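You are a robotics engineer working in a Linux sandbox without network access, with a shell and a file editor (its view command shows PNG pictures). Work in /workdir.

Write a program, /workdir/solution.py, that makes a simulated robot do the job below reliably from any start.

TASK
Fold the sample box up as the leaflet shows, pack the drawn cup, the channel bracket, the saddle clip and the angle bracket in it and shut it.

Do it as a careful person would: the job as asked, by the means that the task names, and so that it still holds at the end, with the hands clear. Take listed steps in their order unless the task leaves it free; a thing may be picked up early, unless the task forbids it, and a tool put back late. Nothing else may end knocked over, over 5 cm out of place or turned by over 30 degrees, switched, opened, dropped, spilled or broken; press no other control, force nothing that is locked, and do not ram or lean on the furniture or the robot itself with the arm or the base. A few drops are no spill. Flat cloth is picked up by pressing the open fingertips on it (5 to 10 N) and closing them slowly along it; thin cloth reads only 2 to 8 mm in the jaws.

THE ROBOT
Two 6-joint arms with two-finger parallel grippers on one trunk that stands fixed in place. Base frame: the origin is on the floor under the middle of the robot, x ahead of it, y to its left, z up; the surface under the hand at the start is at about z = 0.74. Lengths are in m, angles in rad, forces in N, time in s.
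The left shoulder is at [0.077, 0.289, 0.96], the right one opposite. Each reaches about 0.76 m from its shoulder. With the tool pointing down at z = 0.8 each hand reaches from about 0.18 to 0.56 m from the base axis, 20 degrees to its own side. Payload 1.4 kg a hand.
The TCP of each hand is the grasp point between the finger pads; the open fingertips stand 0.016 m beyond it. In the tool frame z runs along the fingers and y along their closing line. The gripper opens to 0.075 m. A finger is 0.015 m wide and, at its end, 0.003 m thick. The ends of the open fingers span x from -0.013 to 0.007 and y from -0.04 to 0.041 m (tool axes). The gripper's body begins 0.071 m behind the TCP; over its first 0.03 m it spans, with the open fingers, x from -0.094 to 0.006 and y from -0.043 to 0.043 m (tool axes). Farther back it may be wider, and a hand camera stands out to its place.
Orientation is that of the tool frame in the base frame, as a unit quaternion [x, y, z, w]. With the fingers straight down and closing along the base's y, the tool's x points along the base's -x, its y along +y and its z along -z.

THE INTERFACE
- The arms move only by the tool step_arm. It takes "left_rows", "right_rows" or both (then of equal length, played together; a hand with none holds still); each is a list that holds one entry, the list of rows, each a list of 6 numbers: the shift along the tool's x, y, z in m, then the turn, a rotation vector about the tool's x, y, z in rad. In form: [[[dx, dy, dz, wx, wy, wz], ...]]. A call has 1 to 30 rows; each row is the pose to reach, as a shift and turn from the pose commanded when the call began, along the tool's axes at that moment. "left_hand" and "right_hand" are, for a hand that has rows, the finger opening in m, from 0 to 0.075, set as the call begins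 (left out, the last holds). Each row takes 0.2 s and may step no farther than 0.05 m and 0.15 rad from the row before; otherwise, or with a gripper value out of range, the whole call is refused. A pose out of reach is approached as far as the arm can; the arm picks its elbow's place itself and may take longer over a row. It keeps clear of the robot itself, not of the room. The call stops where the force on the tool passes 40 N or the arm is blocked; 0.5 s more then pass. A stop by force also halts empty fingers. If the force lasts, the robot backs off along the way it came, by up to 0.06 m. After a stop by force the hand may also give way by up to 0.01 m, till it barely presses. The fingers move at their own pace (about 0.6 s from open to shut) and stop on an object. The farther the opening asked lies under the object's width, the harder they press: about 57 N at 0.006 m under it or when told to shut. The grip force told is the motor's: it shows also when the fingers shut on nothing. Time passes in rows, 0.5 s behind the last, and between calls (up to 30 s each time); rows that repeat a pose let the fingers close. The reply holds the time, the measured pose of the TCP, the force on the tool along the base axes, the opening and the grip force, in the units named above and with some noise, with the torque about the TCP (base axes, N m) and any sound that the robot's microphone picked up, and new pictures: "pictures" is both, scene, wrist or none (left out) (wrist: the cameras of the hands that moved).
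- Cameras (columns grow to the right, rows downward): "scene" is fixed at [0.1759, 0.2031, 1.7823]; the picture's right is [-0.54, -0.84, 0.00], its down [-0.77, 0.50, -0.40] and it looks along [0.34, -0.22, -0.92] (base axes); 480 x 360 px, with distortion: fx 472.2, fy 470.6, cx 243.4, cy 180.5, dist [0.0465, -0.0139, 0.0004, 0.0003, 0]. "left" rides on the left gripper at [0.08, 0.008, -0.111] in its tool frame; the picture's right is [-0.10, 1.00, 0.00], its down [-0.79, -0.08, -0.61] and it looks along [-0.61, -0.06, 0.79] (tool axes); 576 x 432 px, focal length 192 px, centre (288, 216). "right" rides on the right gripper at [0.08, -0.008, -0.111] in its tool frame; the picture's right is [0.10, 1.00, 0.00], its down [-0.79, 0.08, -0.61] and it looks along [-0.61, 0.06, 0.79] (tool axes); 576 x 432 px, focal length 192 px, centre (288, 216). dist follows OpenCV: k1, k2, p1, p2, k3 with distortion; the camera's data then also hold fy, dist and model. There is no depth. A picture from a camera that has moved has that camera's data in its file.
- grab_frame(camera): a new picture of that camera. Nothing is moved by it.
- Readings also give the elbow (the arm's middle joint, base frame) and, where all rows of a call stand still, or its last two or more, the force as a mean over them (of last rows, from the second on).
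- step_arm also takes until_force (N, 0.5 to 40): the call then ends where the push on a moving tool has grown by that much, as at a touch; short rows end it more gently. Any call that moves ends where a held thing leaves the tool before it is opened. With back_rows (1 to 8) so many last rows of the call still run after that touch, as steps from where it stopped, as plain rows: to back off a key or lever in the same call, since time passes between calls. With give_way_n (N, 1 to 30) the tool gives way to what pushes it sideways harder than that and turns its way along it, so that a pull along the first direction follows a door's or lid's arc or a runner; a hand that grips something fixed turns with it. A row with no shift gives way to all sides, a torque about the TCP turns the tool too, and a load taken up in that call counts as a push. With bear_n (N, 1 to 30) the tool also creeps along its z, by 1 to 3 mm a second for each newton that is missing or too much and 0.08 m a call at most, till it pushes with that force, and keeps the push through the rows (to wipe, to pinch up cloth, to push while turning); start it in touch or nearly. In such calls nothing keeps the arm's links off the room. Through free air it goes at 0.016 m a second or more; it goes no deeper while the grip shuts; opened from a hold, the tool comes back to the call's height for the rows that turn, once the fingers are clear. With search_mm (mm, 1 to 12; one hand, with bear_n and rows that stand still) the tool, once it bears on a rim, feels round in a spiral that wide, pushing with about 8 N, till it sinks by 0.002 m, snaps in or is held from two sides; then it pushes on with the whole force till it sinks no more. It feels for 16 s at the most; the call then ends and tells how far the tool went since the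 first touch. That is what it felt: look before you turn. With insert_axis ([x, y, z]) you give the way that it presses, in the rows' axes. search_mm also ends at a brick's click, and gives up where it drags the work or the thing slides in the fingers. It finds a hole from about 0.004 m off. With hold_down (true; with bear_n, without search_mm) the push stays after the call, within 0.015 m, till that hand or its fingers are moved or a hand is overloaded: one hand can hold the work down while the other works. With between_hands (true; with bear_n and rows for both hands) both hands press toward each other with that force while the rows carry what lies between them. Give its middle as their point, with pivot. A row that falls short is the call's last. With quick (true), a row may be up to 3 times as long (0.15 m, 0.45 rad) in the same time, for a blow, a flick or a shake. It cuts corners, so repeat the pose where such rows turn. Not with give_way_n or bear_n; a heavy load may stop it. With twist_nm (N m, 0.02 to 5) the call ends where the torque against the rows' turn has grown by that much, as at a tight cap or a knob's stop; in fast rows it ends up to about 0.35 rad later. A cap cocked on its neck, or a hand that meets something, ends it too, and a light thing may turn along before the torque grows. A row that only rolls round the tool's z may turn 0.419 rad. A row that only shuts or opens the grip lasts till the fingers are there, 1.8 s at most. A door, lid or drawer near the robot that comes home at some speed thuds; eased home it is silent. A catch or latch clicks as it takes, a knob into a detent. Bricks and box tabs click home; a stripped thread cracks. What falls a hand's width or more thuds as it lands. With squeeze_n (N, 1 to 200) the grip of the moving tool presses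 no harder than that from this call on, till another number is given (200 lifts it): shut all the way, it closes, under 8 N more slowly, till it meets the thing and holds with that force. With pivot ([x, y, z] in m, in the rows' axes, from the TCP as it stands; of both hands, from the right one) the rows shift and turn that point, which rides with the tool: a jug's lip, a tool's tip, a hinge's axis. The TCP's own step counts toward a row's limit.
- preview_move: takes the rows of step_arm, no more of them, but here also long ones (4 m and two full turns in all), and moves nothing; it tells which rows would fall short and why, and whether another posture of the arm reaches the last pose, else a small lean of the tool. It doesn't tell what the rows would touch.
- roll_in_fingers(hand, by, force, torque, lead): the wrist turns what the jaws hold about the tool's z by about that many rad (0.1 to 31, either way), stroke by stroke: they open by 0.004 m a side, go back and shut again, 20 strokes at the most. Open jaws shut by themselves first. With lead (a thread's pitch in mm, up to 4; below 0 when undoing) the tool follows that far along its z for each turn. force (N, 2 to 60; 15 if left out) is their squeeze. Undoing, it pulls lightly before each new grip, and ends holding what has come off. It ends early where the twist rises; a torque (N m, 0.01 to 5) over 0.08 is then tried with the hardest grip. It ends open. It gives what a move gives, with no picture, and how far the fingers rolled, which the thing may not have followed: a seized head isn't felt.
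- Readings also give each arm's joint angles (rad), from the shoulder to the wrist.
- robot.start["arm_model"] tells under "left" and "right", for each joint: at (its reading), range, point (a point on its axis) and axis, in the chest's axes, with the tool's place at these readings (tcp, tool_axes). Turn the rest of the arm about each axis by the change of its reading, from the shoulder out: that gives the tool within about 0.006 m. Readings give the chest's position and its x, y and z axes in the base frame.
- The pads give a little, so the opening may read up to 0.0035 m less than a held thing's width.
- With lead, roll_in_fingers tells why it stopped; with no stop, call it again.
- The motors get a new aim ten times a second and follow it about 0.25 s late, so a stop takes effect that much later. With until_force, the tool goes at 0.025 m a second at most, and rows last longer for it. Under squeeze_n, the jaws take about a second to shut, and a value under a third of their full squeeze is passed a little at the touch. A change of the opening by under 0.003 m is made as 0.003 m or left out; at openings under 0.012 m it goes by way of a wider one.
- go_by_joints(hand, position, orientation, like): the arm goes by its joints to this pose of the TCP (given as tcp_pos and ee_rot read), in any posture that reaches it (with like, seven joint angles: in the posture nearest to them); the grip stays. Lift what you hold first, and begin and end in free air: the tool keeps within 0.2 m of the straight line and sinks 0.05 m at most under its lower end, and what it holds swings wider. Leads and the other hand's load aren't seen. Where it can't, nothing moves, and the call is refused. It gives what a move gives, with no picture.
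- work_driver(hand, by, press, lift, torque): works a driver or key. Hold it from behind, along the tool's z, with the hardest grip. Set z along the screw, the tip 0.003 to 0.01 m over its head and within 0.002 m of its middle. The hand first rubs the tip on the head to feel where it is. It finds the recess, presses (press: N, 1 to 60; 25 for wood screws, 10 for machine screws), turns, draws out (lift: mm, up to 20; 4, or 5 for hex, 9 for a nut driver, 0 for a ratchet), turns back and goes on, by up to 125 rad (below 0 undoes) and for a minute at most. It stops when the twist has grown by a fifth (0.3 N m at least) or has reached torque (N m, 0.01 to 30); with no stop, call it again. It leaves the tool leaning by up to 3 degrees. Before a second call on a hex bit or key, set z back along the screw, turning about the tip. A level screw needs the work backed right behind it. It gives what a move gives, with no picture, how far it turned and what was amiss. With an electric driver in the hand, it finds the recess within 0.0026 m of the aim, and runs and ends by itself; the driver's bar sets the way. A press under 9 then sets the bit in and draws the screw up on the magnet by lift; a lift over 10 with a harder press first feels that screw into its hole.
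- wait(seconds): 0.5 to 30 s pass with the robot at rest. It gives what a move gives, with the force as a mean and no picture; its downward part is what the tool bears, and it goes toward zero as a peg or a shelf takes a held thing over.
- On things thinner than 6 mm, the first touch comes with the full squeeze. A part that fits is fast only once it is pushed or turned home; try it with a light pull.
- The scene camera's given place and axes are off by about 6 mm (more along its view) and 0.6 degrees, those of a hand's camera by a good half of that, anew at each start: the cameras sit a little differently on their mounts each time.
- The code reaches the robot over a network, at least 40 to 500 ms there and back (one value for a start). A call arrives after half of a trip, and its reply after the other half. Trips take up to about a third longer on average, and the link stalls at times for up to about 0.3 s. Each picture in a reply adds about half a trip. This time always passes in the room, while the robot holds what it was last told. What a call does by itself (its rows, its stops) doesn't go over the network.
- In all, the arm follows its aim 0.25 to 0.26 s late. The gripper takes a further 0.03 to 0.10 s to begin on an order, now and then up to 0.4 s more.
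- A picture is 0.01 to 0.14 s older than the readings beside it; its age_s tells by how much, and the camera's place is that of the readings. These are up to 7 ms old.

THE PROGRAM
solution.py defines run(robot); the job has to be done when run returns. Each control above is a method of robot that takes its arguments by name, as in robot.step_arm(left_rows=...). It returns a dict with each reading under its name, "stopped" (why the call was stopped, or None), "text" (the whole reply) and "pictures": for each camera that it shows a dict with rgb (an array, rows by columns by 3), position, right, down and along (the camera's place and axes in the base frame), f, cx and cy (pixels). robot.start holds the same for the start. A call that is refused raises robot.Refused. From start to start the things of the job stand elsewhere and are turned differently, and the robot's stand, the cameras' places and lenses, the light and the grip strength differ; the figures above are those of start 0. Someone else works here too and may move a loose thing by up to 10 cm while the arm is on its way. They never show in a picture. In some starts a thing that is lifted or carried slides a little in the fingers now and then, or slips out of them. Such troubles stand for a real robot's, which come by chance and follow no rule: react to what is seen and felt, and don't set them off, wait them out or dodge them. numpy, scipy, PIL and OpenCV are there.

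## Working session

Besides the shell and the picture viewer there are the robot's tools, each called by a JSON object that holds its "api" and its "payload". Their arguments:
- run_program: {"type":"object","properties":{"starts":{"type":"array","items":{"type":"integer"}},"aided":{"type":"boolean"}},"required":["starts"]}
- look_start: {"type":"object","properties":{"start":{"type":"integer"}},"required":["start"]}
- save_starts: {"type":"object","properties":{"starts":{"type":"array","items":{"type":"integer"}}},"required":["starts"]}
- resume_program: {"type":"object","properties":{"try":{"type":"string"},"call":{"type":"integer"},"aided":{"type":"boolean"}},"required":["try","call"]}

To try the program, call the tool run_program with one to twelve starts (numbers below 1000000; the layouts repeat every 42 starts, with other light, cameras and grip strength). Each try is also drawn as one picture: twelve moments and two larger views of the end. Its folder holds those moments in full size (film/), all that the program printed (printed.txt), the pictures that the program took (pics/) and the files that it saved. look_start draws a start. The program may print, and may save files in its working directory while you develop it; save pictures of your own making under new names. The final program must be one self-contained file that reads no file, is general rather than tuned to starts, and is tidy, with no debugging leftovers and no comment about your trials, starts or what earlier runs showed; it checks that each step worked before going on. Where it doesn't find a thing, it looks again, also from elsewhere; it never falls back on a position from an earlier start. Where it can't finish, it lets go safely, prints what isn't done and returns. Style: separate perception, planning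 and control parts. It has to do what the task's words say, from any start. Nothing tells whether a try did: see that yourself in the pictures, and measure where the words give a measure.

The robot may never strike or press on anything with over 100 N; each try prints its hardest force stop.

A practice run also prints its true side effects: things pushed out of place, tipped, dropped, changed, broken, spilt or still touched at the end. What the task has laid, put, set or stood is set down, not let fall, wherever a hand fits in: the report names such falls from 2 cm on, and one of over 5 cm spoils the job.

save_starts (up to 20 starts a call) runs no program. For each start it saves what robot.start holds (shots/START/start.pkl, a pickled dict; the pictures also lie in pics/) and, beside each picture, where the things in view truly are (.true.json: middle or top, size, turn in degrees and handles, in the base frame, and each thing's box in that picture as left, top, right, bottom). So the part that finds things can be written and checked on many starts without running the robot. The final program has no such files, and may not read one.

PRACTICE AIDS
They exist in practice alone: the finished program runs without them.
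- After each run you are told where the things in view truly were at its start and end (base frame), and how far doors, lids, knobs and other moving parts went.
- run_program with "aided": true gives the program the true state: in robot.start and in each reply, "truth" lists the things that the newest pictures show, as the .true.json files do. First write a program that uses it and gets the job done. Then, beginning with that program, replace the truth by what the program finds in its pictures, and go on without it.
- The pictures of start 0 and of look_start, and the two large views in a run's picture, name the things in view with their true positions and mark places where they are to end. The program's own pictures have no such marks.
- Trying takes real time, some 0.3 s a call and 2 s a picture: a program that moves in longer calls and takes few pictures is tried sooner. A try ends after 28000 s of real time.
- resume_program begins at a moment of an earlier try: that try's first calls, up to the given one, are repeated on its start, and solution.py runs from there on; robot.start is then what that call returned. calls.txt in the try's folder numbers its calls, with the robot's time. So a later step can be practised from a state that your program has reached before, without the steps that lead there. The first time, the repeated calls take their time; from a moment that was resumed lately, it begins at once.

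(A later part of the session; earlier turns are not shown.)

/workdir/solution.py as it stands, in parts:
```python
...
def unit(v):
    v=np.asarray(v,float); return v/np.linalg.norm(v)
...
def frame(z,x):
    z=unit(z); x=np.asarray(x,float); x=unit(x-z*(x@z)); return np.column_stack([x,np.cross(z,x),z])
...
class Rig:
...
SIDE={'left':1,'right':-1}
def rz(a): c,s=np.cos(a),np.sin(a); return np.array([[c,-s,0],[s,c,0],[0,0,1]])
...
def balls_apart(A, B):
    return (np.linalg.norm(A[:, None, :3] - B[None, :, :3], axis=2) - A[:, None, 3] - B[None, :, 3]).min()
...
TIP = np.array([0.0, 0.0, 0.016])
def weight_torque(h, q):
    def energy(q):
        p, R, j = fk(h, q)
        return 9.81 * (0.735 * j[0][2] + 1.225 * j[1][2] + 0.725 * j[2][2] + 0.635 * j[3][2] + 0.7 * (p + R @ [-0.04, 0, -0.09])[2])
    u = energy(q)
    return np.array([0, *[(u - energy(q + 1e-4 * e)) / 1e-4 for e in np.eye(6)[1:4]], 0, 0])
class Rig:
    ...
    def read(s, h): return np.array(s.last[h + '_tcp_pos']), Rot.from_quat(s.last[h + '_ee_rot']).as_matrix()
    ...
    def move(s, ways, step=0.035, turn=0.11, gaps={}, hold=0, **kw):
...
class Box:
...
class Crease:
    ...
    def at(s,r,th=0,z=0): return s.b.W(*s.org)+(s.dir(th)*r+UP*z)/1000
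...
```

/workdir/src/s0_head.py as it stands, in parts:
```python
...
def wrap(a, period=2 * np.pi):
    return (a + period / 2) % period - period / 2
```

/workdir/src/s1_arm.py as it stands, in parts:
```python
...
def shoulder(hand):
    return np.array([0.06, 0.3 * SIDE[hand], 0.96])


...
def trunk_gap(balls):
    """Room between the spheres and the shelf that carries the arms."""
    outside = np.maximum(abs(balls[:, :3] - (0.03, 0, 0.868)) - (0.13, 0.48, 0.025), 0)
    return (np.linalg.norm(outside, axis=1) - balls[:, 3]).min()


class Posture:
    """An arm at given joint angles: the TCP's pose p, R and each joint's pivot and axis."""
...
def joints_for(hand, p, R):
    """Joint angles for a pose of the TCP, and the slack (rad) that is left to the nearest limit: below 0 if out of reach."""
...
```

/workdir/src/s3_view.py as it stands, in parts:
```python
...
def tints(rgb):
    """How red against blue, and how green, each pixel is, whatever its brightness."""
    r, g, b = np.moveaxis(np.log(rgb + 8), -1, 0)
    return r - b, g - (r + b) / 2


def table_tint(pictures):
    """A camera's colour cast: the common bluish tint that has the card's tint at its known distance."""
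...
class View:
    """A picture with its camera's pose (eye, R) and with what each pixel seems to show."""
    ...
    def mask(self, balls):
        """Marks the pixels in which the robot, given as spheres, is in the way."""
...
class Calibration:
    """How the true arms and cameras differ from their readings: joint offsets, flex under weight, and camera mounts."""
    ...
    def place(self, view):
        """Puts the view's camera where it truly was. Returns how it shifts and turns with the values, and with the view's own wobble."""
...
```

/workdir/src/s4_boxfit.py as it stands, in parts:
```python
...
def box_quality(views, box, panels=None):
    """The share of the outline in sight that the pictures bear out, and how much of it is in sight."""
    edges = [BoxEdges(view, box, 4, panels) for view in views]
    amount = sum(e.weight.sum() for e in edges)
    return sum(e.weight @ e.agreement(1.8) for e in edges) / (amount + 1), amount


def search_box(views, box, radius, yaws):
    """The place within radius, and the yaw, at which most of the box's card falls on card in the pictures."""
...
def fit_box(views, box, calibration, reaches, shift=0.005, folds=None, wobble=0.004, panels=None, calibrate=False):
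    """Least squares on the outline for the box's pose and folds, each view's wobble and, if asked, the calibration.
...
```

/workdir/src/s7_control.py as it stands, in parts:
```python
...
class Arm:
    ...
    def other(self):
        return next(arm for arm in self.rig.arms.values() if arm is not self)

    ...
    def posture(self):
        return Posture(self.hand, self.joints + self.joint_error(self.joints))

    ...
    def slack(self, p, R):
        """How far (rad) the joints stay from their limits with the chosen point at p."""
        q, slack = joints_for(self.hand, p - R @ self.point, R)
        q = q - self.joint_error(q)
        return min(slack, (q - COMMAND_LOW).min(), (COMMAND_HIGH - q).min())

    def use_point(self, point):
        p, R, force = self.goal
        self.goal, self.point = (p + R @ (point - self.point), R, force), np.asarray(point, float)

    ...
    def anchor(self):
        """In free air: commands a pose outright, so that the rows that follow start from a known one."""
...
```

```bash
cd /workdir/src
cat > s6_eyes.py <<'E'
# ======================================================================================== perception: taking pictures

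class Eyes:
    """Takes pictures and gives them as views, placed by the calibration and with the robot masked out."""

    def __init__(self, rig):
        self.rig = rig
        self.samples = {camera: [shot['rgb']] for camera, shot in rig.reading['pictures'].items()}
        self.tints = {}

    def view(self, camera):
        shot = self.rig.call('grab_frame', camera=camera)['pictures'][camera]
        if camera in self.samples:
            self.samples[camera].append(shot['rgb'])
            self.tints[camera] = table_tint(self.samples[camera])
            if len(self.samples[camera]) > 3:
                del self.samples[camera]
        arms = self.rig.arms
        view = View(camera, shot, arms[camera].joints if camera in arms else None, self.tints[camera])
        self.rig.calibration.place(view)
        view.mask(np.vstack([arm.balls()[:-len(CAMERA_BALLS) if hand == camera else None] for hand, arm in arms.items()]))
        return view


def register(view, box, calibration):
    """Finds the wobble with which a view from a badly known camera shows the flat blank where it lies. Tells whether it fits."""
    seen = search_box([view], box, 0.08, box.yaw + rad(np.arange(-12, 13, 3)))
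    turn = box.yaw - seen.yaw
    shift = box.middle + rz(turn) @ (view.eye - seen.middle) - view.eye
    by_wobble = calibration.place(view)[1] * np.array([1, 1, 1, 0.2, 0.2, 0.2])[:, None]
    view.wobble = np.linalg.solve(by_wobble.T @ by_wobble + 1e-4 * np.eye(6), by_wobble.T @ np.r_[shift, 0, 0, 0.2 * turn])
    fit_box([view], box, calibration, (20, 14, 9, 5, 3, 3), shift=1e-4, wobble=0.04)
    quality, amount = box_quality([view], box)
    return quality > 0.7 and amount > 40


E
cat > s8_plan.py <<'E'
# ======================================================================================== planning

def rest_pose(hand):
    return np.array([0.3, 0.42 * SIDE[hand], TABLE + 0.17]), frame((0.25, 0, -1), (-1, 0, 0))


def survey_poses(hand, box):
    """Poses from which a hand's camera sees the blank, spread so that they tell the joints' errors apart."""
    s = SIDE[hand]
    middle = np.clip(box.at(0, 70, 0), (0.33, -0.08, TABLE), (0.44, 0.08, TABLE))
    for shift, z, x in (((0.0, 0.12, 0.14), (0, 0, -1), (-1, 0, 0)),
                        ((0.0, 0.24, 0.13), (0, 0, -1), (-0.2, 1, 0)),
                        ((-0.02, 0.16, 0.08), (0.1, -0.7, -1), (0, 1, 0)),
                        ((0.04, 0.1, 0.09), (0, -1.1, -1), (-1, 0, 0)),
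                        ((0.0, 0.0, 0.09), (-0.35, 0, -1), (-1, 0, 0)),
                        ((-0.02, -0.08, 0.11), (0, 0, -1), (-1, -1.2, 0)),
                        ((0.02, 0.02, 0.11), (0.1, 0.5, -1), (-1, 0, 0)),
                        ((-0.06, 0.06, 0.13), (0.45, -0.2, -1), (-1, 0, 0)),
                        ((0.03, 0.2, 0.22), (0.35, -0.1, -1), (-1, 0.6, 0))):
        mirrored = np.array([1, s, 1])
        yield middle + shift * mirrored, frame(z * mirrored, x * mirrored)


def clearance(arm, poses, room, gap, load=None):
    """The least room that is left round an arm in these poses, beyond what the other arm and the trunk need."""
    postures = [Posture(arm.hand, np.clip(joints_for(arm.hand, p - R @ arm.point, R)[0], COMMAND_LOW, COMMAND_HIGH)) for p, R in poses]
    balls = np.vstack([posture.balls(gap) for posture in postures])
    if load is not None:
        balls = np.vstack([balls] + [np.c_[posture.p + load[:, :3] @ posture.R.T, load[:, 3]] for posture in postures])
    return min(room.gap_to(balls), balls_apart(balls, arm.other.balls()) - 0.015, trunk_gap(balls) - 0.005)


def route(arm, p, R, room, gap, load=None):
    """Waypoints that go up no higher than needed, over to p while the joints turn evenly, and down."""
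    p0, R0, _ = arm.goal
    q0, q1 = (joints_for(arm.hand, place - axes @ arm.point, axes)[0] for place, axes in ((p0, R0), (p, R)))
    shares = np.linspace(0, 1, 2 + int(max(np.linalg.norm(p - p0) / 0.033, abs(q1 - q0).max() / 0.09)))
    turning = [R0] + [Posture(arm.hand, q0 + (q1 - q0) * share).R for share in shares[1:-1]] + [R]
    best = (-np.inf, None)
    for height in (0.0, 0.045, 0.07, 0.09, 0.12, 0.15, 0.19, 0.23):
        a, b = (np.r_[place[:2], max(place[2], TABLE + height)] for place in (p0, p))
        way = [(a + (b - a) * share, axes) for share, axes in zip(shares, turning)]
        merit = min(clearance(arm, way, room, gap, load), 0.015) - 0.01 * height
        if merit > best[0]:
            best = (merit, way + [(p, R)])
        if merit > 0.012:
            break
    return best[1]


E
cat > ../dev/j1.py <<'E'
class Room:
    def __init__(self): self.box=None
    def gap_to(self, balls):
        return min((balls[:, 2] - balls[:, 3]).min() - TABLE - 0.018, self.box.gap_to(balls) if self.box else 1)
class Job:
    def __init__(self, robot):
        self.calibration = Calibration()
        self.rig = Rig(robot, self.calibration)
        self.eyes, self.room = Eyes(self.rig), Room()
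    def travel(self, arm, p, R, gap=None, load=None):
        arm.move(*route(arm, p, R, self.room, max(arm.gap, gap or 0), load), gap=gap)
    def rest(self, arm):
        arm.use_point(TIP)
        self.travel(arm, *rest_pose(arm.hand))
    def calibrate(self):
        arms = self.rig.arms.values()
        for arm in sorted(arms, key=lambda arm: -SIDE[arm.hand] * arm.goal[0][1]):
            self.rest(arm)
            e0=arm.q_goal-arm.joints
            arm.anchor()
            note('anchor',e0*1000,(arm.q_goal-arm.joints)*1000)
        views = [self.eyes.view(camera) for camera in ('scene', *SIDE)]
        box = search_box(views, Box((0.42, 0), 0, 1), 0.3, rad(np.arange(-180, 180, 5)))
        if np.cos(box.yaw) < 0:
            box = Box(box.middle, wrap(box.yaw + np.pi), -1)
        kept = []
        self.survey = views
        for arm in arms:
            for p, R in survey_poses(arm.hand, box):
                sl=arm.slack(p, R)
                if sl > -0.1:
                    self.travel(arm, p, R)
                    view = self.eyes.view(arm.hand)
                    self.survey.append(view)
                    ok=register(view, box, self.calibration)
                    note(arm.hand,round(sl,2),ok,np.round(box_quality([view],box),2),(view.wobble*1000).round(),((arm.q_goal-arm.joints)*1000).round())
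                    if ok:
                        kept.append(view)
                        box = fit_box(kept, box, self.calibration, (3, 3), shift=0.03, wobble=0.002, calibrate=True)
                else: note('skip',sl)
            self.rest(arm)
        if register(views[0], box, self.calibration): kept.append(views[0])
        box = fit_box(kept, box, self.calibration, (3, 3), shift=0.03, wobble=0.002, calibrate=True)
        self.room.box = box
        T=TRUTH['sample box']
        note('box err',((box.middle[:2]-T['centre'][:2])*1000).round(1),round(np.degrees(wrap(box.yaw-rad(T['yaw']),np.pi)),2),'wobble',(np.std([v.wobble for v in kept],0)*1000).round(1))
        note('cal',(self.calibration.values*1000).round(1))
        DUMP['cal']=(box,self.calibration,[(v.camera,v.index,v.joints,v.wobble,v in kept) for v in self.survey],self.eyes.tints)
    def work(self):
        self.calibrate()
        for n in ('drawn cup','channel bracket','saddle clip','angle bracket'):
            if n not in TRUTH: continue
            c=np.array(TRUTH[n]['centre']); arm=self.rig.arms['left' if c[1]>0 else 'right']; out=unit((c-shoulder(arm.hand))*[1,1,0])
            for a,z in ((0,0.07),(1.2,0.04),(-1.2,0.04),(0,0.03)):
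                x=-rz(a)@out; p=c*[1,1,0]+[0,0,TABLE+z]-x*0.01; R=frame((0,0,-1),x)
                if arm.slack(p,R)>0:
                    self.travel(arm,p,R); v=self.eyes.view(arm.hand); DUMP.setdefault('parts',[]).append((n,v.camera,v.index,v.joints))
            self.rest(arm)
def run(robot):
    Job(robot).work()
E
cat > ../dev/layer.py <<'E'


# ---------------------------------------------------------------- development layer
import pickle, base64, traceback, time
np.set_printoptions(precision=3, suppress=True, linewidth=200)
TRUTH, DUMP, NOTES, LOG, COUNT = {}, {}, [], [], {'scene': 0, 'left': 0, 'right': 0}
RESUME = None
def note(*a):
    NOTES.append(f"[{len(LOG)} t{LOG[-1][2]['clock'] if LOG else 0:.0f}] " + ' '.join(f'{x:.3g}' if isinstance(x, float) else str(x) for x in a))
def absorb(r):
    for t in r.get('truth') or []: TRUTH[t['name']] = dict(t, call=len(LOG))
class Recorder:
    def __init__(s, robot): s._r = robot; s.start = robot.start; s.Refused = robot.Refused; absorb(robot.start)
    def __getattr__(s, name):
        f = getattr(s._r, name)
        def call(**kw):
            try: r = f(**kw)
            except s.Refused as e: note('REFUSED', name, str(e)[:200]); raise
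            small = {k: v for k, v in r.items() if k != 'pictures'}
            small['pictures'] = {c: {k: v for k, v in p.items() if k != 'rgb'} for c, p in (r.get('pictures') or {}).items()}
            for c in small['pictures']: COUNT[c] += 1; small['pictures'][c]['index'] = COUNT[c]
            LOG.append((name, kw, small)); absorb(r)
            for l in r['text'].split('\n'):
                if l != 'taken' and (not l.startswith(('left', 'right', 'chest', 'clock', 'stops so', 'truth')) or 'reach' in l or 'short' in l): note('   >', l[:170])
            return r
        return call
_view = Eyes.view
def view(self, camera):
    v = _view(self, camera); v.index = COUNT[camera]; DUMP.setdefault('views', {})[camera, v.index] = (len(LOG), v.joints, self.tints[camera], {h: (a.balls().astype('f4')) for h, a in self.rig.arms.items()}); return v
Eyes.view = view
def plain(o):
    if isinstance(o, dict): return {k: plain(v) for k, v in o.items()}
    if isinstance(o, (list, tuple)): return [plain(v) for v in o]
    if hasattr(o, '__dict__'): return {'__class__': type(o).__name__, **plain(o.__dict__)}
    return o
_run = run
def run(robot):
    t0 = time.process_time()
    try: _run(Recorder(robot))
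    except Exception: note(traceback.format_exc()); print(traceback.format_exc()[-900:])
    finally:
        note('cpu', round(time.process_time() - t0))
        open('notes.txt', 'w').write('\n'.join(NOTES) + '\n'); pickle.dump((LOG, plain(DUMP)), open('log.pkl', 'wb'))
E
cd ..; cat src/s[0-4]*.py src/s6*.py src/s7*.py src/s8*.py dev/j1.py dev/layer.py > solution.py; python3 -c "
exec(open('solution.py').read())
b=Box((0.4,0),0,1)
for h in SIDE:
    print(joints_for(h,rest_pose(h)[0]-rest_pose(h)[1]@TIP,rest_pose(h)[1]))
    print([round(joints_for(h,p-R@TIP,R)[1],2) for p,R in survey_poses(h,b)])
q=np.array([.5,.3,1.5,1.2,1.3,.4]);P=Posture('right',q);print(joints_for('right',P.p,P.R)[0],P.weight_torque())
"
```

```text
(array([-0.466, -0.059,  2.085,  0.896,  1.462, -0.454]), np.float64(0.6399844296929373))
[np.float64(0.41), np.float64(0.53), np.float64(0.5), np.float64(0.7), np.float64(-0.12), np.float64(0.4), np.float64(-0.0), np.float64(0.8), np.float64(0.56)]
(array([-0.466, -0.059,  2.085,  0.896,  1.462, -0.454]), np.float64(0.6399844296929373))
[np.float64(0.25), np.float64(0.47), np.float64(0.94), np.float64(0.75), np.float64(-0.68), np.float64(-0.26), np.float64(-0.8), np.float64(1.0), np.float64(0.52)]
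[0.5 0.3 1.5 1.2 1.3 0.4] [ 0.     7.794  5.28   0.183  0.149 -0.008]
```

```bash
cd /workdir; python3 - <<'E'
s=open('src/s8_plan.py').read()
s=s.replace("(0.33, -0.08, TABLE), (0.44, 0.08, TABLE)","(0.33, -0.04, TABLE), (0.42, 0.04, TABLE)")
s=s.replace("((0.0, 0.0, 0.09), (-0.35, 0, -1)","((-0.04, 0.11, 0.07), (-0.25, 0, -1)").replace("((-0.02, -0.08, 0.11), (0, 0, -1), (-1, -1.2, 0))","((-0.04, -0.02, 0.1), (0.1, 0, -1), (-1, -1.2, 0))").replace("((0.02, 0.02, 0.11), (0.1, 0.5, -1)","((-0.03, 0.13, 0.1), (0.2, 0.45, -1)")
open('src/s8_plan.py','w').write(s)
E
cat src/s[0-4]*.py src/s6*.py src/s7*.py src/s8*.py dev/j1.py dev/layer.py > solution.py; python3 -c "
exec(open('solution.py').read())
for b in Box((0.5,0),0,1),Box((0.3,0),0,1):
  for h in SIDE:
    print(np.round([joints_for(h,p-R@TIP,R)[1] for p,R in survey_poses(h,b)],2))
"
```

```text
[0.35 0.5  0.61 0.7  0.34 0.54 0.52 0.93 0.55]
[0.24 0.46 0.88 0.73 0.23 0.4  0.31 1.03 0.52]
[0.5  0.59 0.58 0.71 0.56 0.38 0.58 0.67 0.59]
[0.44 0.58 0.62 0.75 0.49 0.25 0.4  0.9  0.58]
```

{"api": "run_program", "payload": {"starts": [40,0,13,26], "aided": true}}

```text
start 40: the program crashed; ended at 13 s after 9 calls; force stops 0; side effects: none; picture: runs/046_start40/film.png
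truly, at the start (base frame, m): sample box middle [0.407, -0.031, 0.741], turned -6.0 degrees; drawn cup middle [0.383, -0.358, 0.749], turned 87.0 degrees; sample box inside top [0.407, -0.029, 0.743], turned -6.0 degrees; channel bracket middle [0.32, -0.323, 0.749], turned 113.0 degrees; saddle clip middle [0.374, 0.359, 0.749], turned -81.0 degrees; angle bracket middle [0.492, 0.403, 0.749], turned 139.0 degrees; sample box left front ear middle [0.284, -0.126, 0.741], turned to -0.0 degrees (shut 90.0, open 0.0); sample box front wall middle [0.395, -0.137, 0.741], turned to -0.0 degrees (shut 90.0, open 0.0); sample box left side middle [0.295, -0.019, 0.741], turned to 0.0 degrees (shut 90.0, open 0.0); sample box wall top middle [0.392, -0.166, 0.741], turned to -0.0 degrees (shut 90.0, open 0.0); sample box inner wall middle [0.389, -0.194, 0.741], turned to -0.0 degrees (shut 90.0, open 0.0); sample box left back ear middle [0.307, 0.087, 0.741], turned to 0.0 degrees (shut 90.0, open 0.0); sample box left lid wing middle [0.328, 0.191, 0.741], turned to 0.0 degrees (shut 90.0, open 0.0); sample box right front ear middle [0.507, -0.149, 0.741], turned to -0.0 degrees (shut 90.0, open 0.0); sample box back wall middle [0.418, 0.076, 0.741], turned to -0.0 degrees (shut 90.0, open 0.0); sample box right side middle [0.518, -0.042, 0.741], turned to 0.0 degrees (shut 90.0, open 0.0)
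truly, at the end (base frame, m): sample box middle [0.407, -0.031, 0.741], turned -6.0 degrees; drawn cup middle [0.383, -0.358, 0.749], turned 87.0 degrees; sample box inside top [0.407, -0.029, 0.743], turned -6.0 degrees; channel bracket middle [0.32, -0.323, 0.749], turned 113.0 degrees; saddle clip middle [0.374, 0.359, 0.749], turned -81.0 degrees; angle bracket middle [0.492, 0.403, 0.749], turned 139.0 degrees; sample box lid middle [0.429, 0.177, 0.741], turned to 0.0 degrees (shut 90.0, open 0.0); sample box back wall middle [0.418, 0.076, 0.741], turned to -0.0 degrees (shut 90.0, open 0.0); sample box left lid wing middle [0.328, 0.191, 0.741], turned to 0.0 degrees (shut 90.0, open 0.0); sample box right lid wing middle [0.53, 0.17, 0.741], turned to 0.0 degrees (shut 90.0, open 0.0); sample box lid flap middle [0.439, 0.274, 0.741], turned to 0.0 degrees (shut 90.0, open 0.0); sample box left back ear middle [0.307, 0.087, 0.741], turned to 0.0 degrees (shut 90.0, open 0.0); sample box right back ear middle [0.529, 0.064, 0.741], turned to 0.0 degrees (shut 90.0, open 0.0); sample box left side middle [0.295, -0.019, 0.741], turned to 0.0 degrees (shut 90.0, open 0.0); sample box right side middle [0.518, -0.042, 0.741], turned to 0.0 degrees (shut 90.0, open 0.0); sample box inner wall middle [0.389, -0.194, 0.741], turned to -0.0 degrees (shut 90.0, open 0.0)
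truly, parts that move: sample box left front ear turns from 90 (shut) to 0 (open) degrees: -0 at the start, -0 to -0 on the way, -0 at the end; sample box front wall turns from 90 (shut) to 0 (open) degrees: -0 at the start, -0 to -0 on the way, -0 at the end; sample box left side turns from 90 (shut) to 0 (open) degrees: 0 at the start, 0 to 0 on the way, 0 at the end; sample box wall top turns from 90 (shut) to 0 (open) degrees: -0 at the start, -0 to -0 on the way, -0 at the end; sample box inner wall turns from 90 (shut) to 0 (open) degrees: -0 at the start, -0 to -0 on the way, -0 at the end; sample box left back ear turns from 90 (shut) to 0 (open) degrees: 0 at the start, 0 to 0 on the way, 0 at the end; sample box left lid wing turns from 90 (shut) to 0 (open) degrees: 0 at the start, 0 to 0 on the way, 0 at the end; sample box right front ear turns from 90 (shut) to 0 (open) degrees: -0 at the start, -0 to -0 on the way, -0 at the end
Traceback (most recent call last):
  File "solution.py", line 921, in run
    try: _run(Recorder(robot))
         ~~~~^^^^^^^^^^^^^^^^^
  File "solution.py", line 882, in run
    Job(robot).work()
    ~~~~~~~~~~~~~~~^^
  File "solution.py", line 872, in work
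    self.calibrate()
    ~~~~~~~~~~~~~~^^
  File "solution.py", line 858, in calibrate
    note(arm.hand,round(sl,2),ok,np.round(box_quality([view],box),2),(view.wobble*1000).round(),((arm.q_goal-arm.joints)*1000).round())
    ~~~~^^^^^^^^^^^^^^^^^^^^^^^^^^^^^^^^^^^^^^^^^^^^^^^^^^^^^^^^^^^^^^^^^^^^^^^^^^^^^^^^^^^^^^^^^^^^^^^^^^^^^^^^^^^^^^^^^^^^^^^^^^^^^^^
  File "solution.py", line 891, in note
    NOTES.append(f"[{len(LOG)} t{LOG[-1][2]['clock'] if LOG else 0:.0f}] " + ' '.join(f'{x:.3g}' if isinstance(x, float) else str(x) for x in a))
                                 ~~~~~~~~~~^^^^^^^^^
KeyError: 'clock'

During handling of the above exception, another exception occurred:

Traceback (most recent call last):
  File "solution.py", line 922, in run
    except Exception: note(traceback.format_exc()); print(traceback.format_exc()[-900:])
                      ~~~~^^^^^^^^^^^^^^^^^^^^^^^^
  File "solution.py", line 891, in note
    NOTES.append(f"[{len(LOG)} t{LOG[-1][2]['clock'] if LOG else 0:.0f}] " + ' '.join(f'{x:.3g}' if isinstance(x, float) else str(x) for x in a))
                                 ~~~~~~~~~~^^^^^^^^^
KeyError: 'clock'

During handling of the above exception, another exception occurred:

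Traceback (most recent call last):
  File "solution.py", line 924, in run
    note('cpu', round(time.process_time() - t0))
    ~~~~^^^^^^^^^^^^^^^^^^^^^^^^^^^^^^^^^^^^^^^^
  File "solution.py", line 891, in note
    NOTES.append(f"[{len(LOG)} t{LOG[-1][2]['clock'] if LOG else 0:.0f}] " + ' '.join(f'{x:.3g}' if isinstance(x, float) else str(x) for x in a))
                                 ~~~~~~~~~~^^^^^^^^^
KeyError: 'clock'

start 0: the program crashed; ended at 14 s after 9 calls; force stops 0; side effects: none; picture: runs/046_start0/film.png
truly, at the start (base frame, m): sample box middle [0.474, -0.088, 0.741], turned 23.0 degrees; drawn cup middle [0.479, -0.415, 0.749], turned -137.0 degrees; sample box inside top [0.474, -0.086, 0.743], turned 23.0 degrees; channel bracket middle [0.3, -0.337, 0.749], turned 178.0 degrees; saddle clip middle [0.436, 0.286, 0.749], turned -151.0 degrees; angle bracket middle [0.644, 0.26, 0.749], turned -145.0 degrees; sample box left lid wing middle [0.297, 0.068, 0.741], turned to 0.0 degrees (shut 90.0, open 0.0); sample box lid middle [0.392, 0.105, 0.741], turned to 0.0 degrees (shut 90.0, open 0.0); sample box lid flap middle [0.354, 0.195, 0.741], turned to 0.0 degrees (shut 90.0, open 0.0); sample box left back ear middle [0.329, -0.033, 0.741], turned to 0.0 degrees (shut 90.0, open 0.0); sample box back wall middle [0.432, 0.011, 0.741], turned to -0.0 degrees (shut 90.0, open 0.0); sample box left side middle [0.371, -0.132, 0.741], turned to 0.0 degrees (shut 90.0, open 0.0); sample box right lid wing middle [0.484, 0.148, 0.741], turned to 0.0 degrees (shut 90.0, open 0.0); sample box left front ear middle [0.413, -0.23, 0.741], turned to -0.0 degrees (shut 90.0, open 0.0); sample box right back ear middle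 [0.535, 0.055, 0.741], turned to 0.0 degrees (shut 90.0, open 0.0); sample box front wall middle [0.516, -0.186, 0.741], turned to -0.0 degrees (shut 90.0, open 0.0)
truly, at the end (base frame, m): sample box middle [0.474, -0.088, 0.741], turned 23.0 degrees; drawn cup middle [0.479, -0.415, 0.749], turned -137.0 degrees; sample box inside top [0.474, -0.086, 0.743], turned 23.0 degrees; channel bracket middle [0.3, -0.337, 0.749], turned 178.0 degrees; saddle clip middle [0.436, 0.286, 0.749], turned -151.0 degrees; angle bracket middle [0.644, 0.26, 0.749], turned -145.0 degrees; sample box lid middle [0.392, 0.105, 0.741], turned to 0.0 degrees (shut 90.0, open 0.0); sample box right lid wing middle [0.484, 0.148, 0.741], turned to 0.0 degrees (shut 90.0, open 0.0); sample box back wall middle [0.432, 0.011, 0.741], turned to -0.0 degrees (shut 90.0, open 0.0); sample box lid flap middle [0.354, 0.195, 0.741], turned to 0.0 degrees (shut 90.0, open 0.0); sample box right back ear middle [0.535, 0.055, 0.741], turned to 0.0 degrees (shut 90.0, open 0.0); sample box left lid wing middle [0.297, 0.068, 0.741], turned to 0.0 degrees (shut 90.0, open 0.0); sample box left back ear middle [0.329, -0.033, 0.741], turned to 0.0 degrees (shut 90.0, open 0.0); sample box right side middle [0.577, -0.044, 0.741], turned to 0.0 degrees (shut 90.0, open 0.0); sample box left side middle [0.371, -0.132, 0.741], turned to 0.0 degrees (shut 90.0, open 0.0); sample box left front ear middle [0.413, -0.23, 0.741], turned to -0.0 degrees (shut 90.0, open 0.0)
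truly, parts that move: sample box left lid wing turns from 90 (shut) to 0 (open) degrees: 0 at the start, 0 to 0 on the way, 0 at the end; sample box lid turns from 90 (shut) to 0 (open) degrees: 0 at the start, 0 to 0 on the way, 0 at the end; sample box lid flap turns from 90 (shut) to 0 (open) degrees: 0 at the start, 0 to 0 on the way, 0 at the end; sample box left back ear turns from 90 (shut) to 0 (open) degrees: 0 at the start, 0 to 0 on the way, 0 at the end; sample box back wall turns from 90 (shut) to 0 (open) degrees: -0 at the start, -0 to -0 on the way, -0 at the end; sample box left side turns from 90 (shut) to 0 (open) degrees: 0 at the start, 0 to 0 on the way, 0 at the end; sample box right lid wing turns from 90 (shut) to 0 (open) degrees: 0 at the start, 0 to 0 on the way, 0 at the end; sample box left front ear turns from 90 (shut) to 0 (open) degrees: -0 at the start, -0 to -0 on the way, -0 at the end
Traceback (most recent call last):
  File "solution.py", line 921, in run
    try: _run(Recorder(robot))
         ~~~~^^^^^^^^^^^^^^^^^
  File "solution.py", line 882, in run
    Job(robot).work()
    ~~~~~~~~~~~~~~~^^
  File "solution.py", line 872, in work
    self.calibrate()
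    ~~~~~~~~~~~~~~^^
  File "solution.py", line 858, in calibrate
    note(arm.hand,round(sl,2),ok,np.round(box_quality([view],box),2),(view.wobble*1000).round(),((arm.q_goal-arm.joints)*1000).round())
    ~~~~^^^^^^^^^^^^^^^^^^^^^^^^^^^^^^^^^^^^^^^^^^^^^^^^^^^^^^^^^^^^^^^^^^^^^^^^^^^^^^^^^^^^^^^^^^^^^^^^^^^^^^^^^^^^^^^^^^^^^^^^^^^^^^^
  File "solution.py", line 891, in note
    NOTES.append(f"[{len(LOG)} t{LOG[-1][2]['clock'] if LOG else 0:.0f}] " + ' '.join(f'{x:.3g}' if isinstance(x, float) else str(x) for x in a))
                                 ~~~~~~~~~~^^^^^^^^^
KeyError: 'clock'

During handling of the above exception, another exception occurred:

Traceback (most recent call last):
  File "solution.py", line 922, in run
    except Exception: note(traceback.format_exc()); print(traceback.format_exc()[-900:])
                      ~~~~^^^^^^^^^^^^^^^^^^^^^^^^
  File "solution.py", line 891, in note
    NOTES.append(f"[{len(LOG)} t{LOG[-1][2]['clock'] if LOG else 0:.0f}] " + ' '.join(f'{x:.3g}' if isinstance(x, float) else str(x) for x in a))
                                 ~~~~~~~~~~^^^^^^^^^
KeyError: 'clock'

During handling of the above exception, another exception occurred:

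Traceback (most recent call last):
  File "solution.py", line 924, in run
    note('cpu', round(time.process_time() - t0))
    ~~~~^^^^^^^^^^^^^^^^^^^^^^^^^^^^^^^^^^^^^^^^
  File "solution.py", line 891, in note
    NOTES.append(f"[{len(LOG)} t{LOG[-1][2]['clock'] if LOG else 0:.0f}] " + ' '.join(f'{x:.3g}' if isinstance(x, float) else str(x) for x in a))
                                 ~~~~~~~~~~^^^^^^^^^
KeyError: 'clock'

start 13: the program crashed; ended at 14 s after 9 calls; force stops 0; side effects: none; picture: runs/046_start13/film.png
truly, at the start (base frame, m): sample box middle [0.506, 0.025, 0.741], turned 133.0 degrees; drawn cup middle [0.427, -0.311, 0.749], turned -153.0 degrees; sample box inside top [0.505, 0.023, 0.743], turned 133.0 degrees; channel bracket middle [0.599, -0.311, 0.749], turned -137.0 degrees; saddle clip middle [0.401, 0.219, 0.749], turned 162.0 degrees; angle bracket middle [0.516, 0.359, 0.749], turned 76.0 degrees; sample box right back ear middle [0.351, 0.033, 0.741], turned to 0.0 degrees (shut 90.0, open 0.0); sample box right side middle [0.429, 0.106, 0.741], turned to 0.0 degrees (shut 90.0, open 0.0); sample box right lid wing middle [0.281, -0.046, 0.741], turned to 0.0 degrees (shut 90.0, open 0.0); sample box right front ear middle [0.508, 0.18, 0.741], turned to -0.0 degrees (shut 90.0, open 0.0); sample box back wall middle [0.428, -0.049, 0.741], turned to -0.0 degrees (shut 90.0, open 0.0); sample box lid flap middle [0.282, -0.185, 0.741], turned to 0.0 degrees (shut 90.0, open 0.0); sample box lid middle [0.353, -0.118, 0.741], turned to -0.0 degrees (shut 90.0, open 0.0); sample box front wall middle [0.584, 0.098, 0.741], turned to -0.0 degrees (shut 90.0, open 0.0); sample box left lid wing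 middle [0.42, -0.195, 0.741], turned to 0.0 degrees (shut 90.0, open 0.0); sample box wall top middle [0.605, 0.118, 0.741], turned to -0.0 degrees (shut 90.0, open 0.0)
truly, at the end (base frame, m): sample box middle [0.506, 0.025, 0.741], turned 133.0 degrees; drawn cup middle [0.427, -0.311, 0.749], turned -153.0 degrees; sample box inside top [0.505, 0.023, 0.743], turned 133.0 degrees; channel bracket middle [0.599, -0.311, 0.749], turned -137.0 degrees; saddle clip middle [0.401, 0.219, 0.749], turned 162.0 degrees; angle bracket middle [0.516, 0.359, 0.749], turned 76.0 degrees; sample box right side middle [0.429, 0.106, 0.741], turned to 0.0 degrees (shut 90.0, open 0.0); sample box right back ear middle [0.351, 0.033, 0.741], turned to 0.0 degrees (shut 90.0, open 0.0); sample box back wall middle [0.428, -0.049, 0.741], turned to -0.0 degrees (shut 90.0, open 0.0); sample box right front ear middle [0.508, 0.18, 0.741], turned to -0.0 degrees (shut 90.0, open 0.0); sample box front wall middle [0.584, 0.098, 0.741], turned to -0.0 degrees (shut 90.0, open 0.0); sample box wall top middle [0.605, 0.118, 0.741], turned to -0.0 degrees (shut 90.0, open 0.0); sample box right lid wing middle [0.281, -0.046, 0.741], turned to 0.0 degrees (shut 90.0, open 0.0); sample box lid middle [0.353, -0.118, 0.741], turned to -0.0 degrees (shut 90.0, open 0.0); sample box inner wall middle [0.626, 0.137, 0.741], turned to -0.0 degrees (shut 90.0, open 0.0); sample box left side middle [0.583, -0.057, 0.741], turned to -0.0 degrees (shut 90.0, open 0.0)
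truly, parts that move: sample box right back ear turns from 90 (shut) to 0 (open) degrees: 0 at the start, 0 to 0 on the way, 0 at the end; sample box right side turns from 90 (shut) to 0 (open) degrees: 0 at the start, 0 to 0 on the way, 0 at the end; sample box right lid wing turns from 90 (shut) to 0 (open) degrees: 0 at the start, 0 to 0 on the way, 0 at the end; sample box right front ear turns from 90 (shut) to 0 (open) degrees: -0 at the start, -0 to -0 on the way, -0 at the end; sample box back wall turns from 90 (shut) to 0 (open) degrees: -0 at the start, -0 to -0 on the way, -0 at the end; sample box lid flap turns from 90 (shut) to 0 (open) degrees: 0 at the start, 0 to 0 on the way, 0 at the end; sample box lid turns from 90 (shut) to 0 (open) degrees: -0 at the start, -0 to -0 on the way, -0 at the end; sample box front wall turns from 90 (shut) to 0 (open) degrees: -0 at the start, -0 to -0 on the way, -0 at the end
Traceback (most recent call last):
  File "solution.py", line 921, in run
    try: _run(Recorder(robot))
         ~~~~^^^^^^^^^^^^^^^^^
  File "solution.py", line 882, in run
    Job(robot).work()
    ~~~~~~~~~~~~~~~^^
  File "solution.py", line 872, in work
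    self.calibrate()
    ~~~~~~~~~~~~~~^^
  File "solution.py", line 858, in calibrate
    note(arm.hand,round(sl,2),ok,np.round(box_quality([view],box),2),(view.wobble*1000).round(),((arm.q_goal-arm.joints)*1000).round())
    ~~~~^^^^^^^^^^^^^^^^^^^^^^^^^^^^^^^^^^^^^^^^^^^^^^^^^^^^^^^^^^^^^^^^^^^^^^^^^^^^^^^^^^^^^^^^^^^^^^^^^^^^^^^^^^^^^^^^^^^^^^^^^^^^^^^
  File "solution.py", line 891, in note
    NOTES.append(f"[{len(LOG)} t{LOG[-1][2]['clock'] if LOG else 0:.0f}] " + ' '.join(f'{x:.3g}' if isinstance(x, float) else str(x) for x in a))
                                 ~~~~~~~~~~^^^^^^^^^
KeyError: 'clock'

During handling of the above exception, another exception occurred:

Traceback (most recent call last):
  File "solution.py", line 922, in run
    except Exception: note(traceback.format_exc()); print(traceback.format_exc()[-900:])
                      ~~~~^^^^^^^^^^^^^^^^^^^^^^^^
  File "solution.py", line 891, in note
    NOTES.append(f"[{len(LOG)} t{LOG[-1][2]['clock'] if LOG else 0:.0f}] " + ' '.join(f'{x:.3g}' if isinstance(x, float) else str(x) for x in a))
                                 ~~~~~~~~~~^^^^^^^^^
KeyError: 'clock'

During handling of the above exception, another exception occurred:

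Traceback (most recent call last):
  File "solution.py", line 924, in run
    note('cpu', round(time.process_time() - t0))
    ~~~~^^^^^^^^^^^^^^^^^^^^^^^^^^^^^^^^^^^^^^^^
  File "solution.py", line 891, in note
    NOTES.append(f"[{len(LOG)} t{LOG[-1][2]['clock'] if LOG else 0:.0f}] " + ' '.join(f'{x:.3g}' if isinstance(x, float) else str(x) for x in a))
                                 ~~~~~~~~~~^^^^^^^^^
KeyError: 'clock'

start 26: the program crashed; ended at 12 s after 9 calls; force stops 0; side effects: none; picture: runs/046_start26/film.png
truly, at the start (base frame, m): sample box middle [0.497, -0.02, 0.741], turned -5.0 degrees; drawn cup middle [0.75, -0.249, 0.749], turned 161.0 degrees; sample box inside top [0.497, -0.018, 0.743], turned -5.0 degrees; channel bracket middle [0.559, -0.299, 0.749], turned -158.0 degrees; saddle clip middle [0.648, 0.365, 0.749], turned 42.0 degrees; angle bracket middle [0.416, 0.321, 0.749], turned 168.0 degrees; sample box lid flap middle [0.522, 0.286, 0.741], turned to 0.0 degrees (shut 90.0, open 0.0); sample box left lid wing middle [0.413, 0.2, 0.741], turned to 0.0 degrees (shut 90.0, open 0.0); sample box inner wall middle [0.484, -0.184, 0.741], turned to -0.0 degrees (shut 90.0, open 0.0); sample box lid middle [0.514, 0.188, 0.741], turned to 0.0 degrees (shut 90.0, open 0.0)
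truly, at the end (base frame, m): sample box middle [0.497, -0.02, 0.741], turned -5.0 degrees; drawn cup middle [0.75, -0.249, 0.749], turned 161.0 degrees; sample box inside top [0.497, -0.018, 0.743], turned -5.0 degrees; channel bracket middle [0.559, -0.299, 0.749], turned -158.0 degrees; saddle clip middle [0.648, 0.365, 0.749], turned 42.0 degrees; angle bracket middle [0.416, 0.321, 0.749], turned 168.0 degrees; sample box left lid wing middle [0.413, 0.2, 0.741], turned to 0.0 degrees (shut 90.0, open 0.0); sample box left back ear middle [0.394, 0.095, 0.741], turned to 0.0 degrees (shut 90.0, open 0.0); sample box lid middle [0.514, 0.188, 0.741], turned to 0.0 degrees (shut 90.0, open 0.0); sample box back wall middle [0.506, 0.087, 0.741], turned to -0.0 degrees (shut 90.0, open 0.0); sample box lid flap middle [0.522, 0.286, 0.741], turned to 0.0 degrees (shut 90.0, open 0.0); sample box left side middle [0.385, -0.011, 0.741], turned to 0.0 degrees (shut 90.0, open 0.0); sample box right lid wing middle [0.616, 0.183, 0.741], turned to 0.0 degrees (shut 90.0, open 0.0); sample box right back ear middle [0.617, 0.077, 0.741], turned to 0.0 degrees (shut 90.0, open 0.0); sample box right side middle [0.609, -0.029, 0.741], turned to 0.0 degrees (shut 90.0, open 0.0); sample box left front ear middle [0.377, -0.118, 0.741], turned to -0.0 degrees (shut 90.0, open 0.0)
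truly, parts that move: sample box lid flap turns from 90 (shut) to 0 (open) degrees: 0 at the start, 0 to 0 on the way, 0 at the end; sample box left lid wing turns from 90 (shut) to 0 (open) degrees: 0 at the start, 0 to 0 on the way, 0 at the end; sample box inner wall turns from 90 (shut) to 0 (open) degrees: -0 at the start, -0 to -0 on the way, -0 at the end; sample box lid turns from 90 (shut) to 0 (open) degrees: 0 at the start, 0 to 0 on the way, 0 at the end; sample box left back ear turns from 90 (shut) to 0 (open) degrees: 0 at the start, 0 to 0 on the way, 0 at the end; sample box back wall turns from 90 (shut) to 0 (open) degrees: -0 at the start, -0 to -0 on the way, -0 at the end; sample box right lid wing turns from 90 (shut) to 0 (open) degrees: 0 at the start, 0 to 0 on the way, 0 at the end; sample box left front ear turns from 90 (shut) to 0 (open) degrees: -0 at the start, -0 to -0 on the way, -0 at the end
Traceback (most recent call last):
  File "solution.py", line 921, in run
    try: _run(Recorder(robot))
         ~~~~^^^^^^^^^^^^^^^^^
  File "solution.py", line 882, in run
    Job(robot).work()
    ~~~~~~~~~~~~~~~^^
  File "solution.py", line 872, in work
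    self.calibrate()
    ~~~~~~~~~~~~~~^^
  File "solution.py", line 858, in calibrate
    note(arm.hand,round(sl,2),ok,np.round(box_quality([view],box),2),(view.wobble*1000).round(),((arm.q_goal-arm.joints)*1000).round())
    ~~~~^^^^^^^^^^^^^^^^^^^^^^^^^^^^^^^^^^^^^^^^^^^^^^^^^^^^^^^^^^^^^^^^^^^^^^^^^^^^^^^^^^^^^^^^^^^^^^^^^^^^^^^^^^^^^^^^^^^^^^^^^^^^^^^
  File "solution.py", line 891, in note
    NOTES.append(f"[{len(LOG)} t{LOG[-1][2]['clock'] if LOG else 0:.0f}] " + ' '.join(f'{x:.3g}' if isinstance(x, float) else str(x) for x in a))
                                 ~~~~~~~~~~^^^^^^^^^
KeyError: 'clock'

During handling of the above exception, another exception occurred:

Traceback (most recent call last):
  File "solution.py", line 922, in run
    except Exception: note(traceback.format_exc()); print(traceback.format_exc()[-900:])
                      ~~~~^^^^^^^^^^^^^^^^^^^^^^^^
  File "solution.py", line 891, in note
    NOTES.append(f"[{len(LOG)} t{LOG[-1][2]['clock'] if LOG else 0:.0f}] " + ' '.join(f'{x:.3g}' if isinstance(x, float) else str(x) for x in a))
                                 ~~~~~~~~~~^^^^^^^^^
KeyError: 'clock'

During handling of the above exception, another exception occurred:

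Traceback (most recent call last):
  File "solution.py", line 924, in run
    note('cpu', round(time.process_time() - t0))
    ~~~~^^^^^^^^^^^^^^^^^^^^^^^^^^^^^^^^^^^^^^^^
  File "solution.py", line 891, in note
    NOTES.append(f"[{len(LOG)} t{LOG[-1][2]['clock'] if LOG else 0:.0f}] " + ' '.join(f'{x:.3g}' if isinstance(x, float) else str(x) for x in a))
                                 ~~~~~~~~~~^^^^^^^^^
KeyError: 'clock'
```

```bash
cd /workdir; python3 - <<'E'
s=open('dev/layer.py').read()
s=s.replace("t{LOG[-1][2]['clock'] if LOG else 0:.0f}","t{CLOCK[0]:.0f}").replace("RESUME = None","RESUME = None; CLOCK = [0]").replace("def absorb(r):\n","def absorb(r):\n    CLOCK[0] = r.get('clock', CLOCK[0])\n").replace("print(traceback.format_exc()[-900:])","print(traceback.format_exc()[-300:])")
open('dev/layer.py','w').write(s)
E
cat src/s[0-4]*.py src/s6*.py src/s7*.py src/s8*.py dev/j1.py dev/layer.py > solution.py
```

```text
(no output)
```

{"api": "run_program", "payload": {"starts": [40], "aided": true}}

```text
start 40: the program ran to its end; ended at 165 s after 85 calls; force stops 0; side effects: none; picture: runs/047_start40/film.png
truly, at the start (base frame, m): sample box middle [0.407, -0.031, 0.741], turned -6.0 degrees; drawn cup middle [0.383, -0.358, 0.749], turned 87.0 degrees; sample box inside top [0.407, -0.029, 0.743], turned -6.0 degrees; channel bracket middle [0.32, -0.323, 0.749], turned 113.0 degrees; saddle clip middle [0.374, 0.359, 0.749], turned -81.0 degrees; angle bracket middle [0.492, 0.403, 0.749], turned 139.0 degrees; sample box left front ear middle [0.284, -0.126, 0.741], turned to -0.0 degrees (shut 90.0, open 0.0); sample box front wall middle [0.395, -0.137, 0.741], turned to -0.0 degrees (shut 90.0, open 0.0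); sample box left side middle [0.295, -0.019, 0.741], turned to 0.0 degrees (shut 90.0, open 0.0); sample box wall top middle [0.392, -0.166, 0.741], turned to -0.0 degrees (shut 90.0, open 0.0); sample box inner wall middle [0.389, -0.194, 0.741], turned to -0.0 degrees (shut 90.0, open 0.0); sample box left back ear middle [0.307, 0.087, 0.741], turned to 0.0 degrees (shut 90.0, open 0.0); sample box left lid wing middle [0.328, 0.191, 0.741], turned to 0.0 degrees (shut 90.0, open 0.0); sample box right front ear middle [0.507, -0.149, 0.741], turned to -0.0 degrees (shut 90.0, open 0.0); sample box back wall middle [0.418, 0.076, 0.741], turned to -0.0 degrees (shut 90.0, open 0.0); sample box right side middle [0.518, -0.042, 0.741], turned to 0.0 degrees (shut 90.0, open 0.0)
truly, at the end (base frame, m): sample box middle [0.407, -0.031, 0.741], turned -6.0 degrees; drawn cup middle [0.383, -0.358, 0.749], turned 87.0 degrees; sample box inside top [0.407, -0.029, 0.743], turned -6.0 degrees; channel bracket middle [0.32, -0.323, 0.749], turned 113.0 degrees; saddle clip middle [0.374, 0.359, 0.749], turned -81.0 degrees; angle bracket middle [0.492, 0.403, 0.749], turned 139.0 degrees; sample box lid flap middle [0.439, 0.274, 0.741], turned to 0.0 degrees (shut 90.0, open 0.0); sample box left lid wing middle [0.328, 0.191, 0.741], turned to 0.0 degrees (shut 90.0, open 0.0); sample box inner wall middle [0.389, -0.194, 0.741], turned to -0.0 degrees (shut 90.0, open 0.0); sample box lid middle [0.429, 0.177, 0.741], turned to 0.0 degrees (shut 90.0, open 0.0); sample box wall top middle [0.392, -0.166, 0.741], turned to -0.0 degrees (shut 90.0, open 0.0); sample box left front ear middle [0.284, -0.126, 0.741], turned to -0.0 degrees (shut 90.0, open 0.0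); sample box front wall middle [0.395, -0.137, 0.741], turned to -0.0 degrees (shut 90.0, open 0.0); sample box left back ear middle [0.307, 0.087, 0.741], turned to 0.0 degrees (shut 90.0, open 0.0); sample box right lid wing middle [0.53, 0.17, 0.741], turned to 0.0 degrees (shut 90.0, open 0.0); sample box right front ear middle [0.507, -0.149, 0.741], turned to -0.0 degrees (shut 90.0, open 0.0)
truly, parts that move: sample box left front ear turns from 90 (shut) to 0 (open) degrees: -0 at the start, -0 to -0 on the way, -0 at the end; sample box front wall turns from 90 (shut) to 0 (open) degrees: -0 at the start, -0 to -0 on the way, -0 at the end; sample box left side turns from 90 (shut) to 0 (open) degrees: 0 at the start, 0 to 0 on the way, 0 at the end; sample box wall top turns from 90 (shut) to 0 (open) degrees: -0 at the start, -0 to -0 on the way, -0 at the end; sample box inner wall turns from 90 (shut) to 0 (open) degrees: -0 at the start, -0 to -0 on the way, -0 at the end; sample box left back ear turns from 90 (shut) to 0 (open) degrees: 0 at the start, 0 to 0 on the way, 0 at the end; sample box left lid wing turns from 90 (shut) to 0 (open) degrees: 0 at the start, 0 to 0 on the way, 0 at the end; sample box right front ear turns from 90 (shut) to 0 (open) degrees: -0 at the start, -0 to -0 on the way, -0 at the end
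```

```bash
cd /workdir; cat $(ls -d runs/*|tail -1)/notes.txt | cut -c1-260
```

```text
[2 t4] anchor [-0.207 -5.786 -7.84  -4.188 -1.617  2.854] [ 1.793 -5.786 -7.84   0.812 -1.617  2.854]
[4 t9] anchor [-0.207 -5.786 -7.84   6.812  2.383 -0.146] [-0.207 -5.786  1.16   6.812  2.383 -0.146]
[9 t13] left 0.34 True [  0.96 124.03] [-19.   2. -34. -12.  19.  27.] [  4.   5. -10.   5.   2.   9.]
[11 t18] left 0.47 True [ 0.96 63.86] [  8.  -2.  10. -13.  -3.   0.] [ 0. -6.  1.  1.  6.  1.]
[13 t20] left 0.6 True [  0.94 103.58] [ -0.  -0.  -5.  27.  -1. -12.] [-2.  0. -2.  0. -2. -4.]
[15 t25] left 0.67 True [ 0.96 65.54] [  6. -12.  13.  -8.   2.   3.] [ 0.  3. -2. -3. -2.  3.]
[17 t29] left 0.3 True [  0.95 144.47] [ -7.  10. -10.   6.  -4.  -3.] [-1. -3.  6. -5. -4.  0.]
[19 t33] left 0.54 True [  0.95 121.56] [ -0.  -4.  16. -13.   2.   2.] [ 0. -6.  2. -2.  1. -1.]
[21 t37] left 0.48 True [  0.97 124.98] [ -1.   7. -13.  12.  -8.  -1.] [ 1. -2. -7. -1. -2. -2.]
[23 t39] left 0.93 True [  0.95 156.62] [ 2.  5. -3. -2.  8.  1.] [ 1. -0. -0.  2.  3.  1.]
[25 t43] left 0.51 True [  0.95 141.44] [ 4. -2. -4.  2.  1. -0.] [-0. -0. -3. -5. -1.  1.]
[28 t50] right 0.24 True [  0.95 127.67] [ 26. -24.   2. -34.  45. -15.] [-0.  1. -3. -3. -3. -0.]
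[30 t55] right 0.43 True [ 0.93 60.94] [ 16.  -3.  -2.   6. -10.  17.] [-1. -1. -6.  5.  6.  1.]
[32 t58] right 0.88 True [  0.96 108.1 ] [ 3.  5. -4.  0. 12.  2.] [ 0.  4. -3. -4. -5. -3.]
[34 t63] right 0.68 True [ 0.95 83.82] [ 2. -5.  9. -7. -1. -3.] [-2.  4. -5. -2. -4. -7.]
[36 t66] right 0.21 True [  0.94 144.22] [-3. -0.  1. -6. -0.  2.] [ 2. -2.  4. -2.  2.  2.]
[38 t71] right 0.37 True [  0.94 136.73] [-1.  9. -9.  9.  6. -0.] [-0. -2. -5.  2. -1.  2.]
[40 t74] right 0.28 True [ 0.95 90.73] [10.  1.  3. -3.  6. 10.] [ 5. -1. -3. -6.  2.  3.]
[42 t78] right 1 True [  0.96 148.22] [  0.   1.  11. -10.   9.  -4.] [ 1. -2.  0. -1.  4. -1.]
[44 t82] right 0.49 True [  0.95 121.88] [ 12. -14.  13.  -4.  12.   9.] [-6. -5. -0. -3. -4. -4.]
[45 t85] box err [7.5 4.3] 0.55 wobble [1.6 1.1 0.8 0.6 1.5 1.1]
[45 t85] cal [ -7.2  -4.5 -11.4 -16.5  16.5  26.1  -4.5   0.2   2.8  -3.    2.   -0.9  27.7   2.3 -26.7 -20.6  44.3 -24.5  -4.4  -0.8  -0.7  -2.3  -5.5  -0.2  -4.8   0.3   4.4  -2.4   2.1  13.1   0.   -1.3  -0.3
   1.9   3.4   1.8]
[85 t165] cpu 10
```

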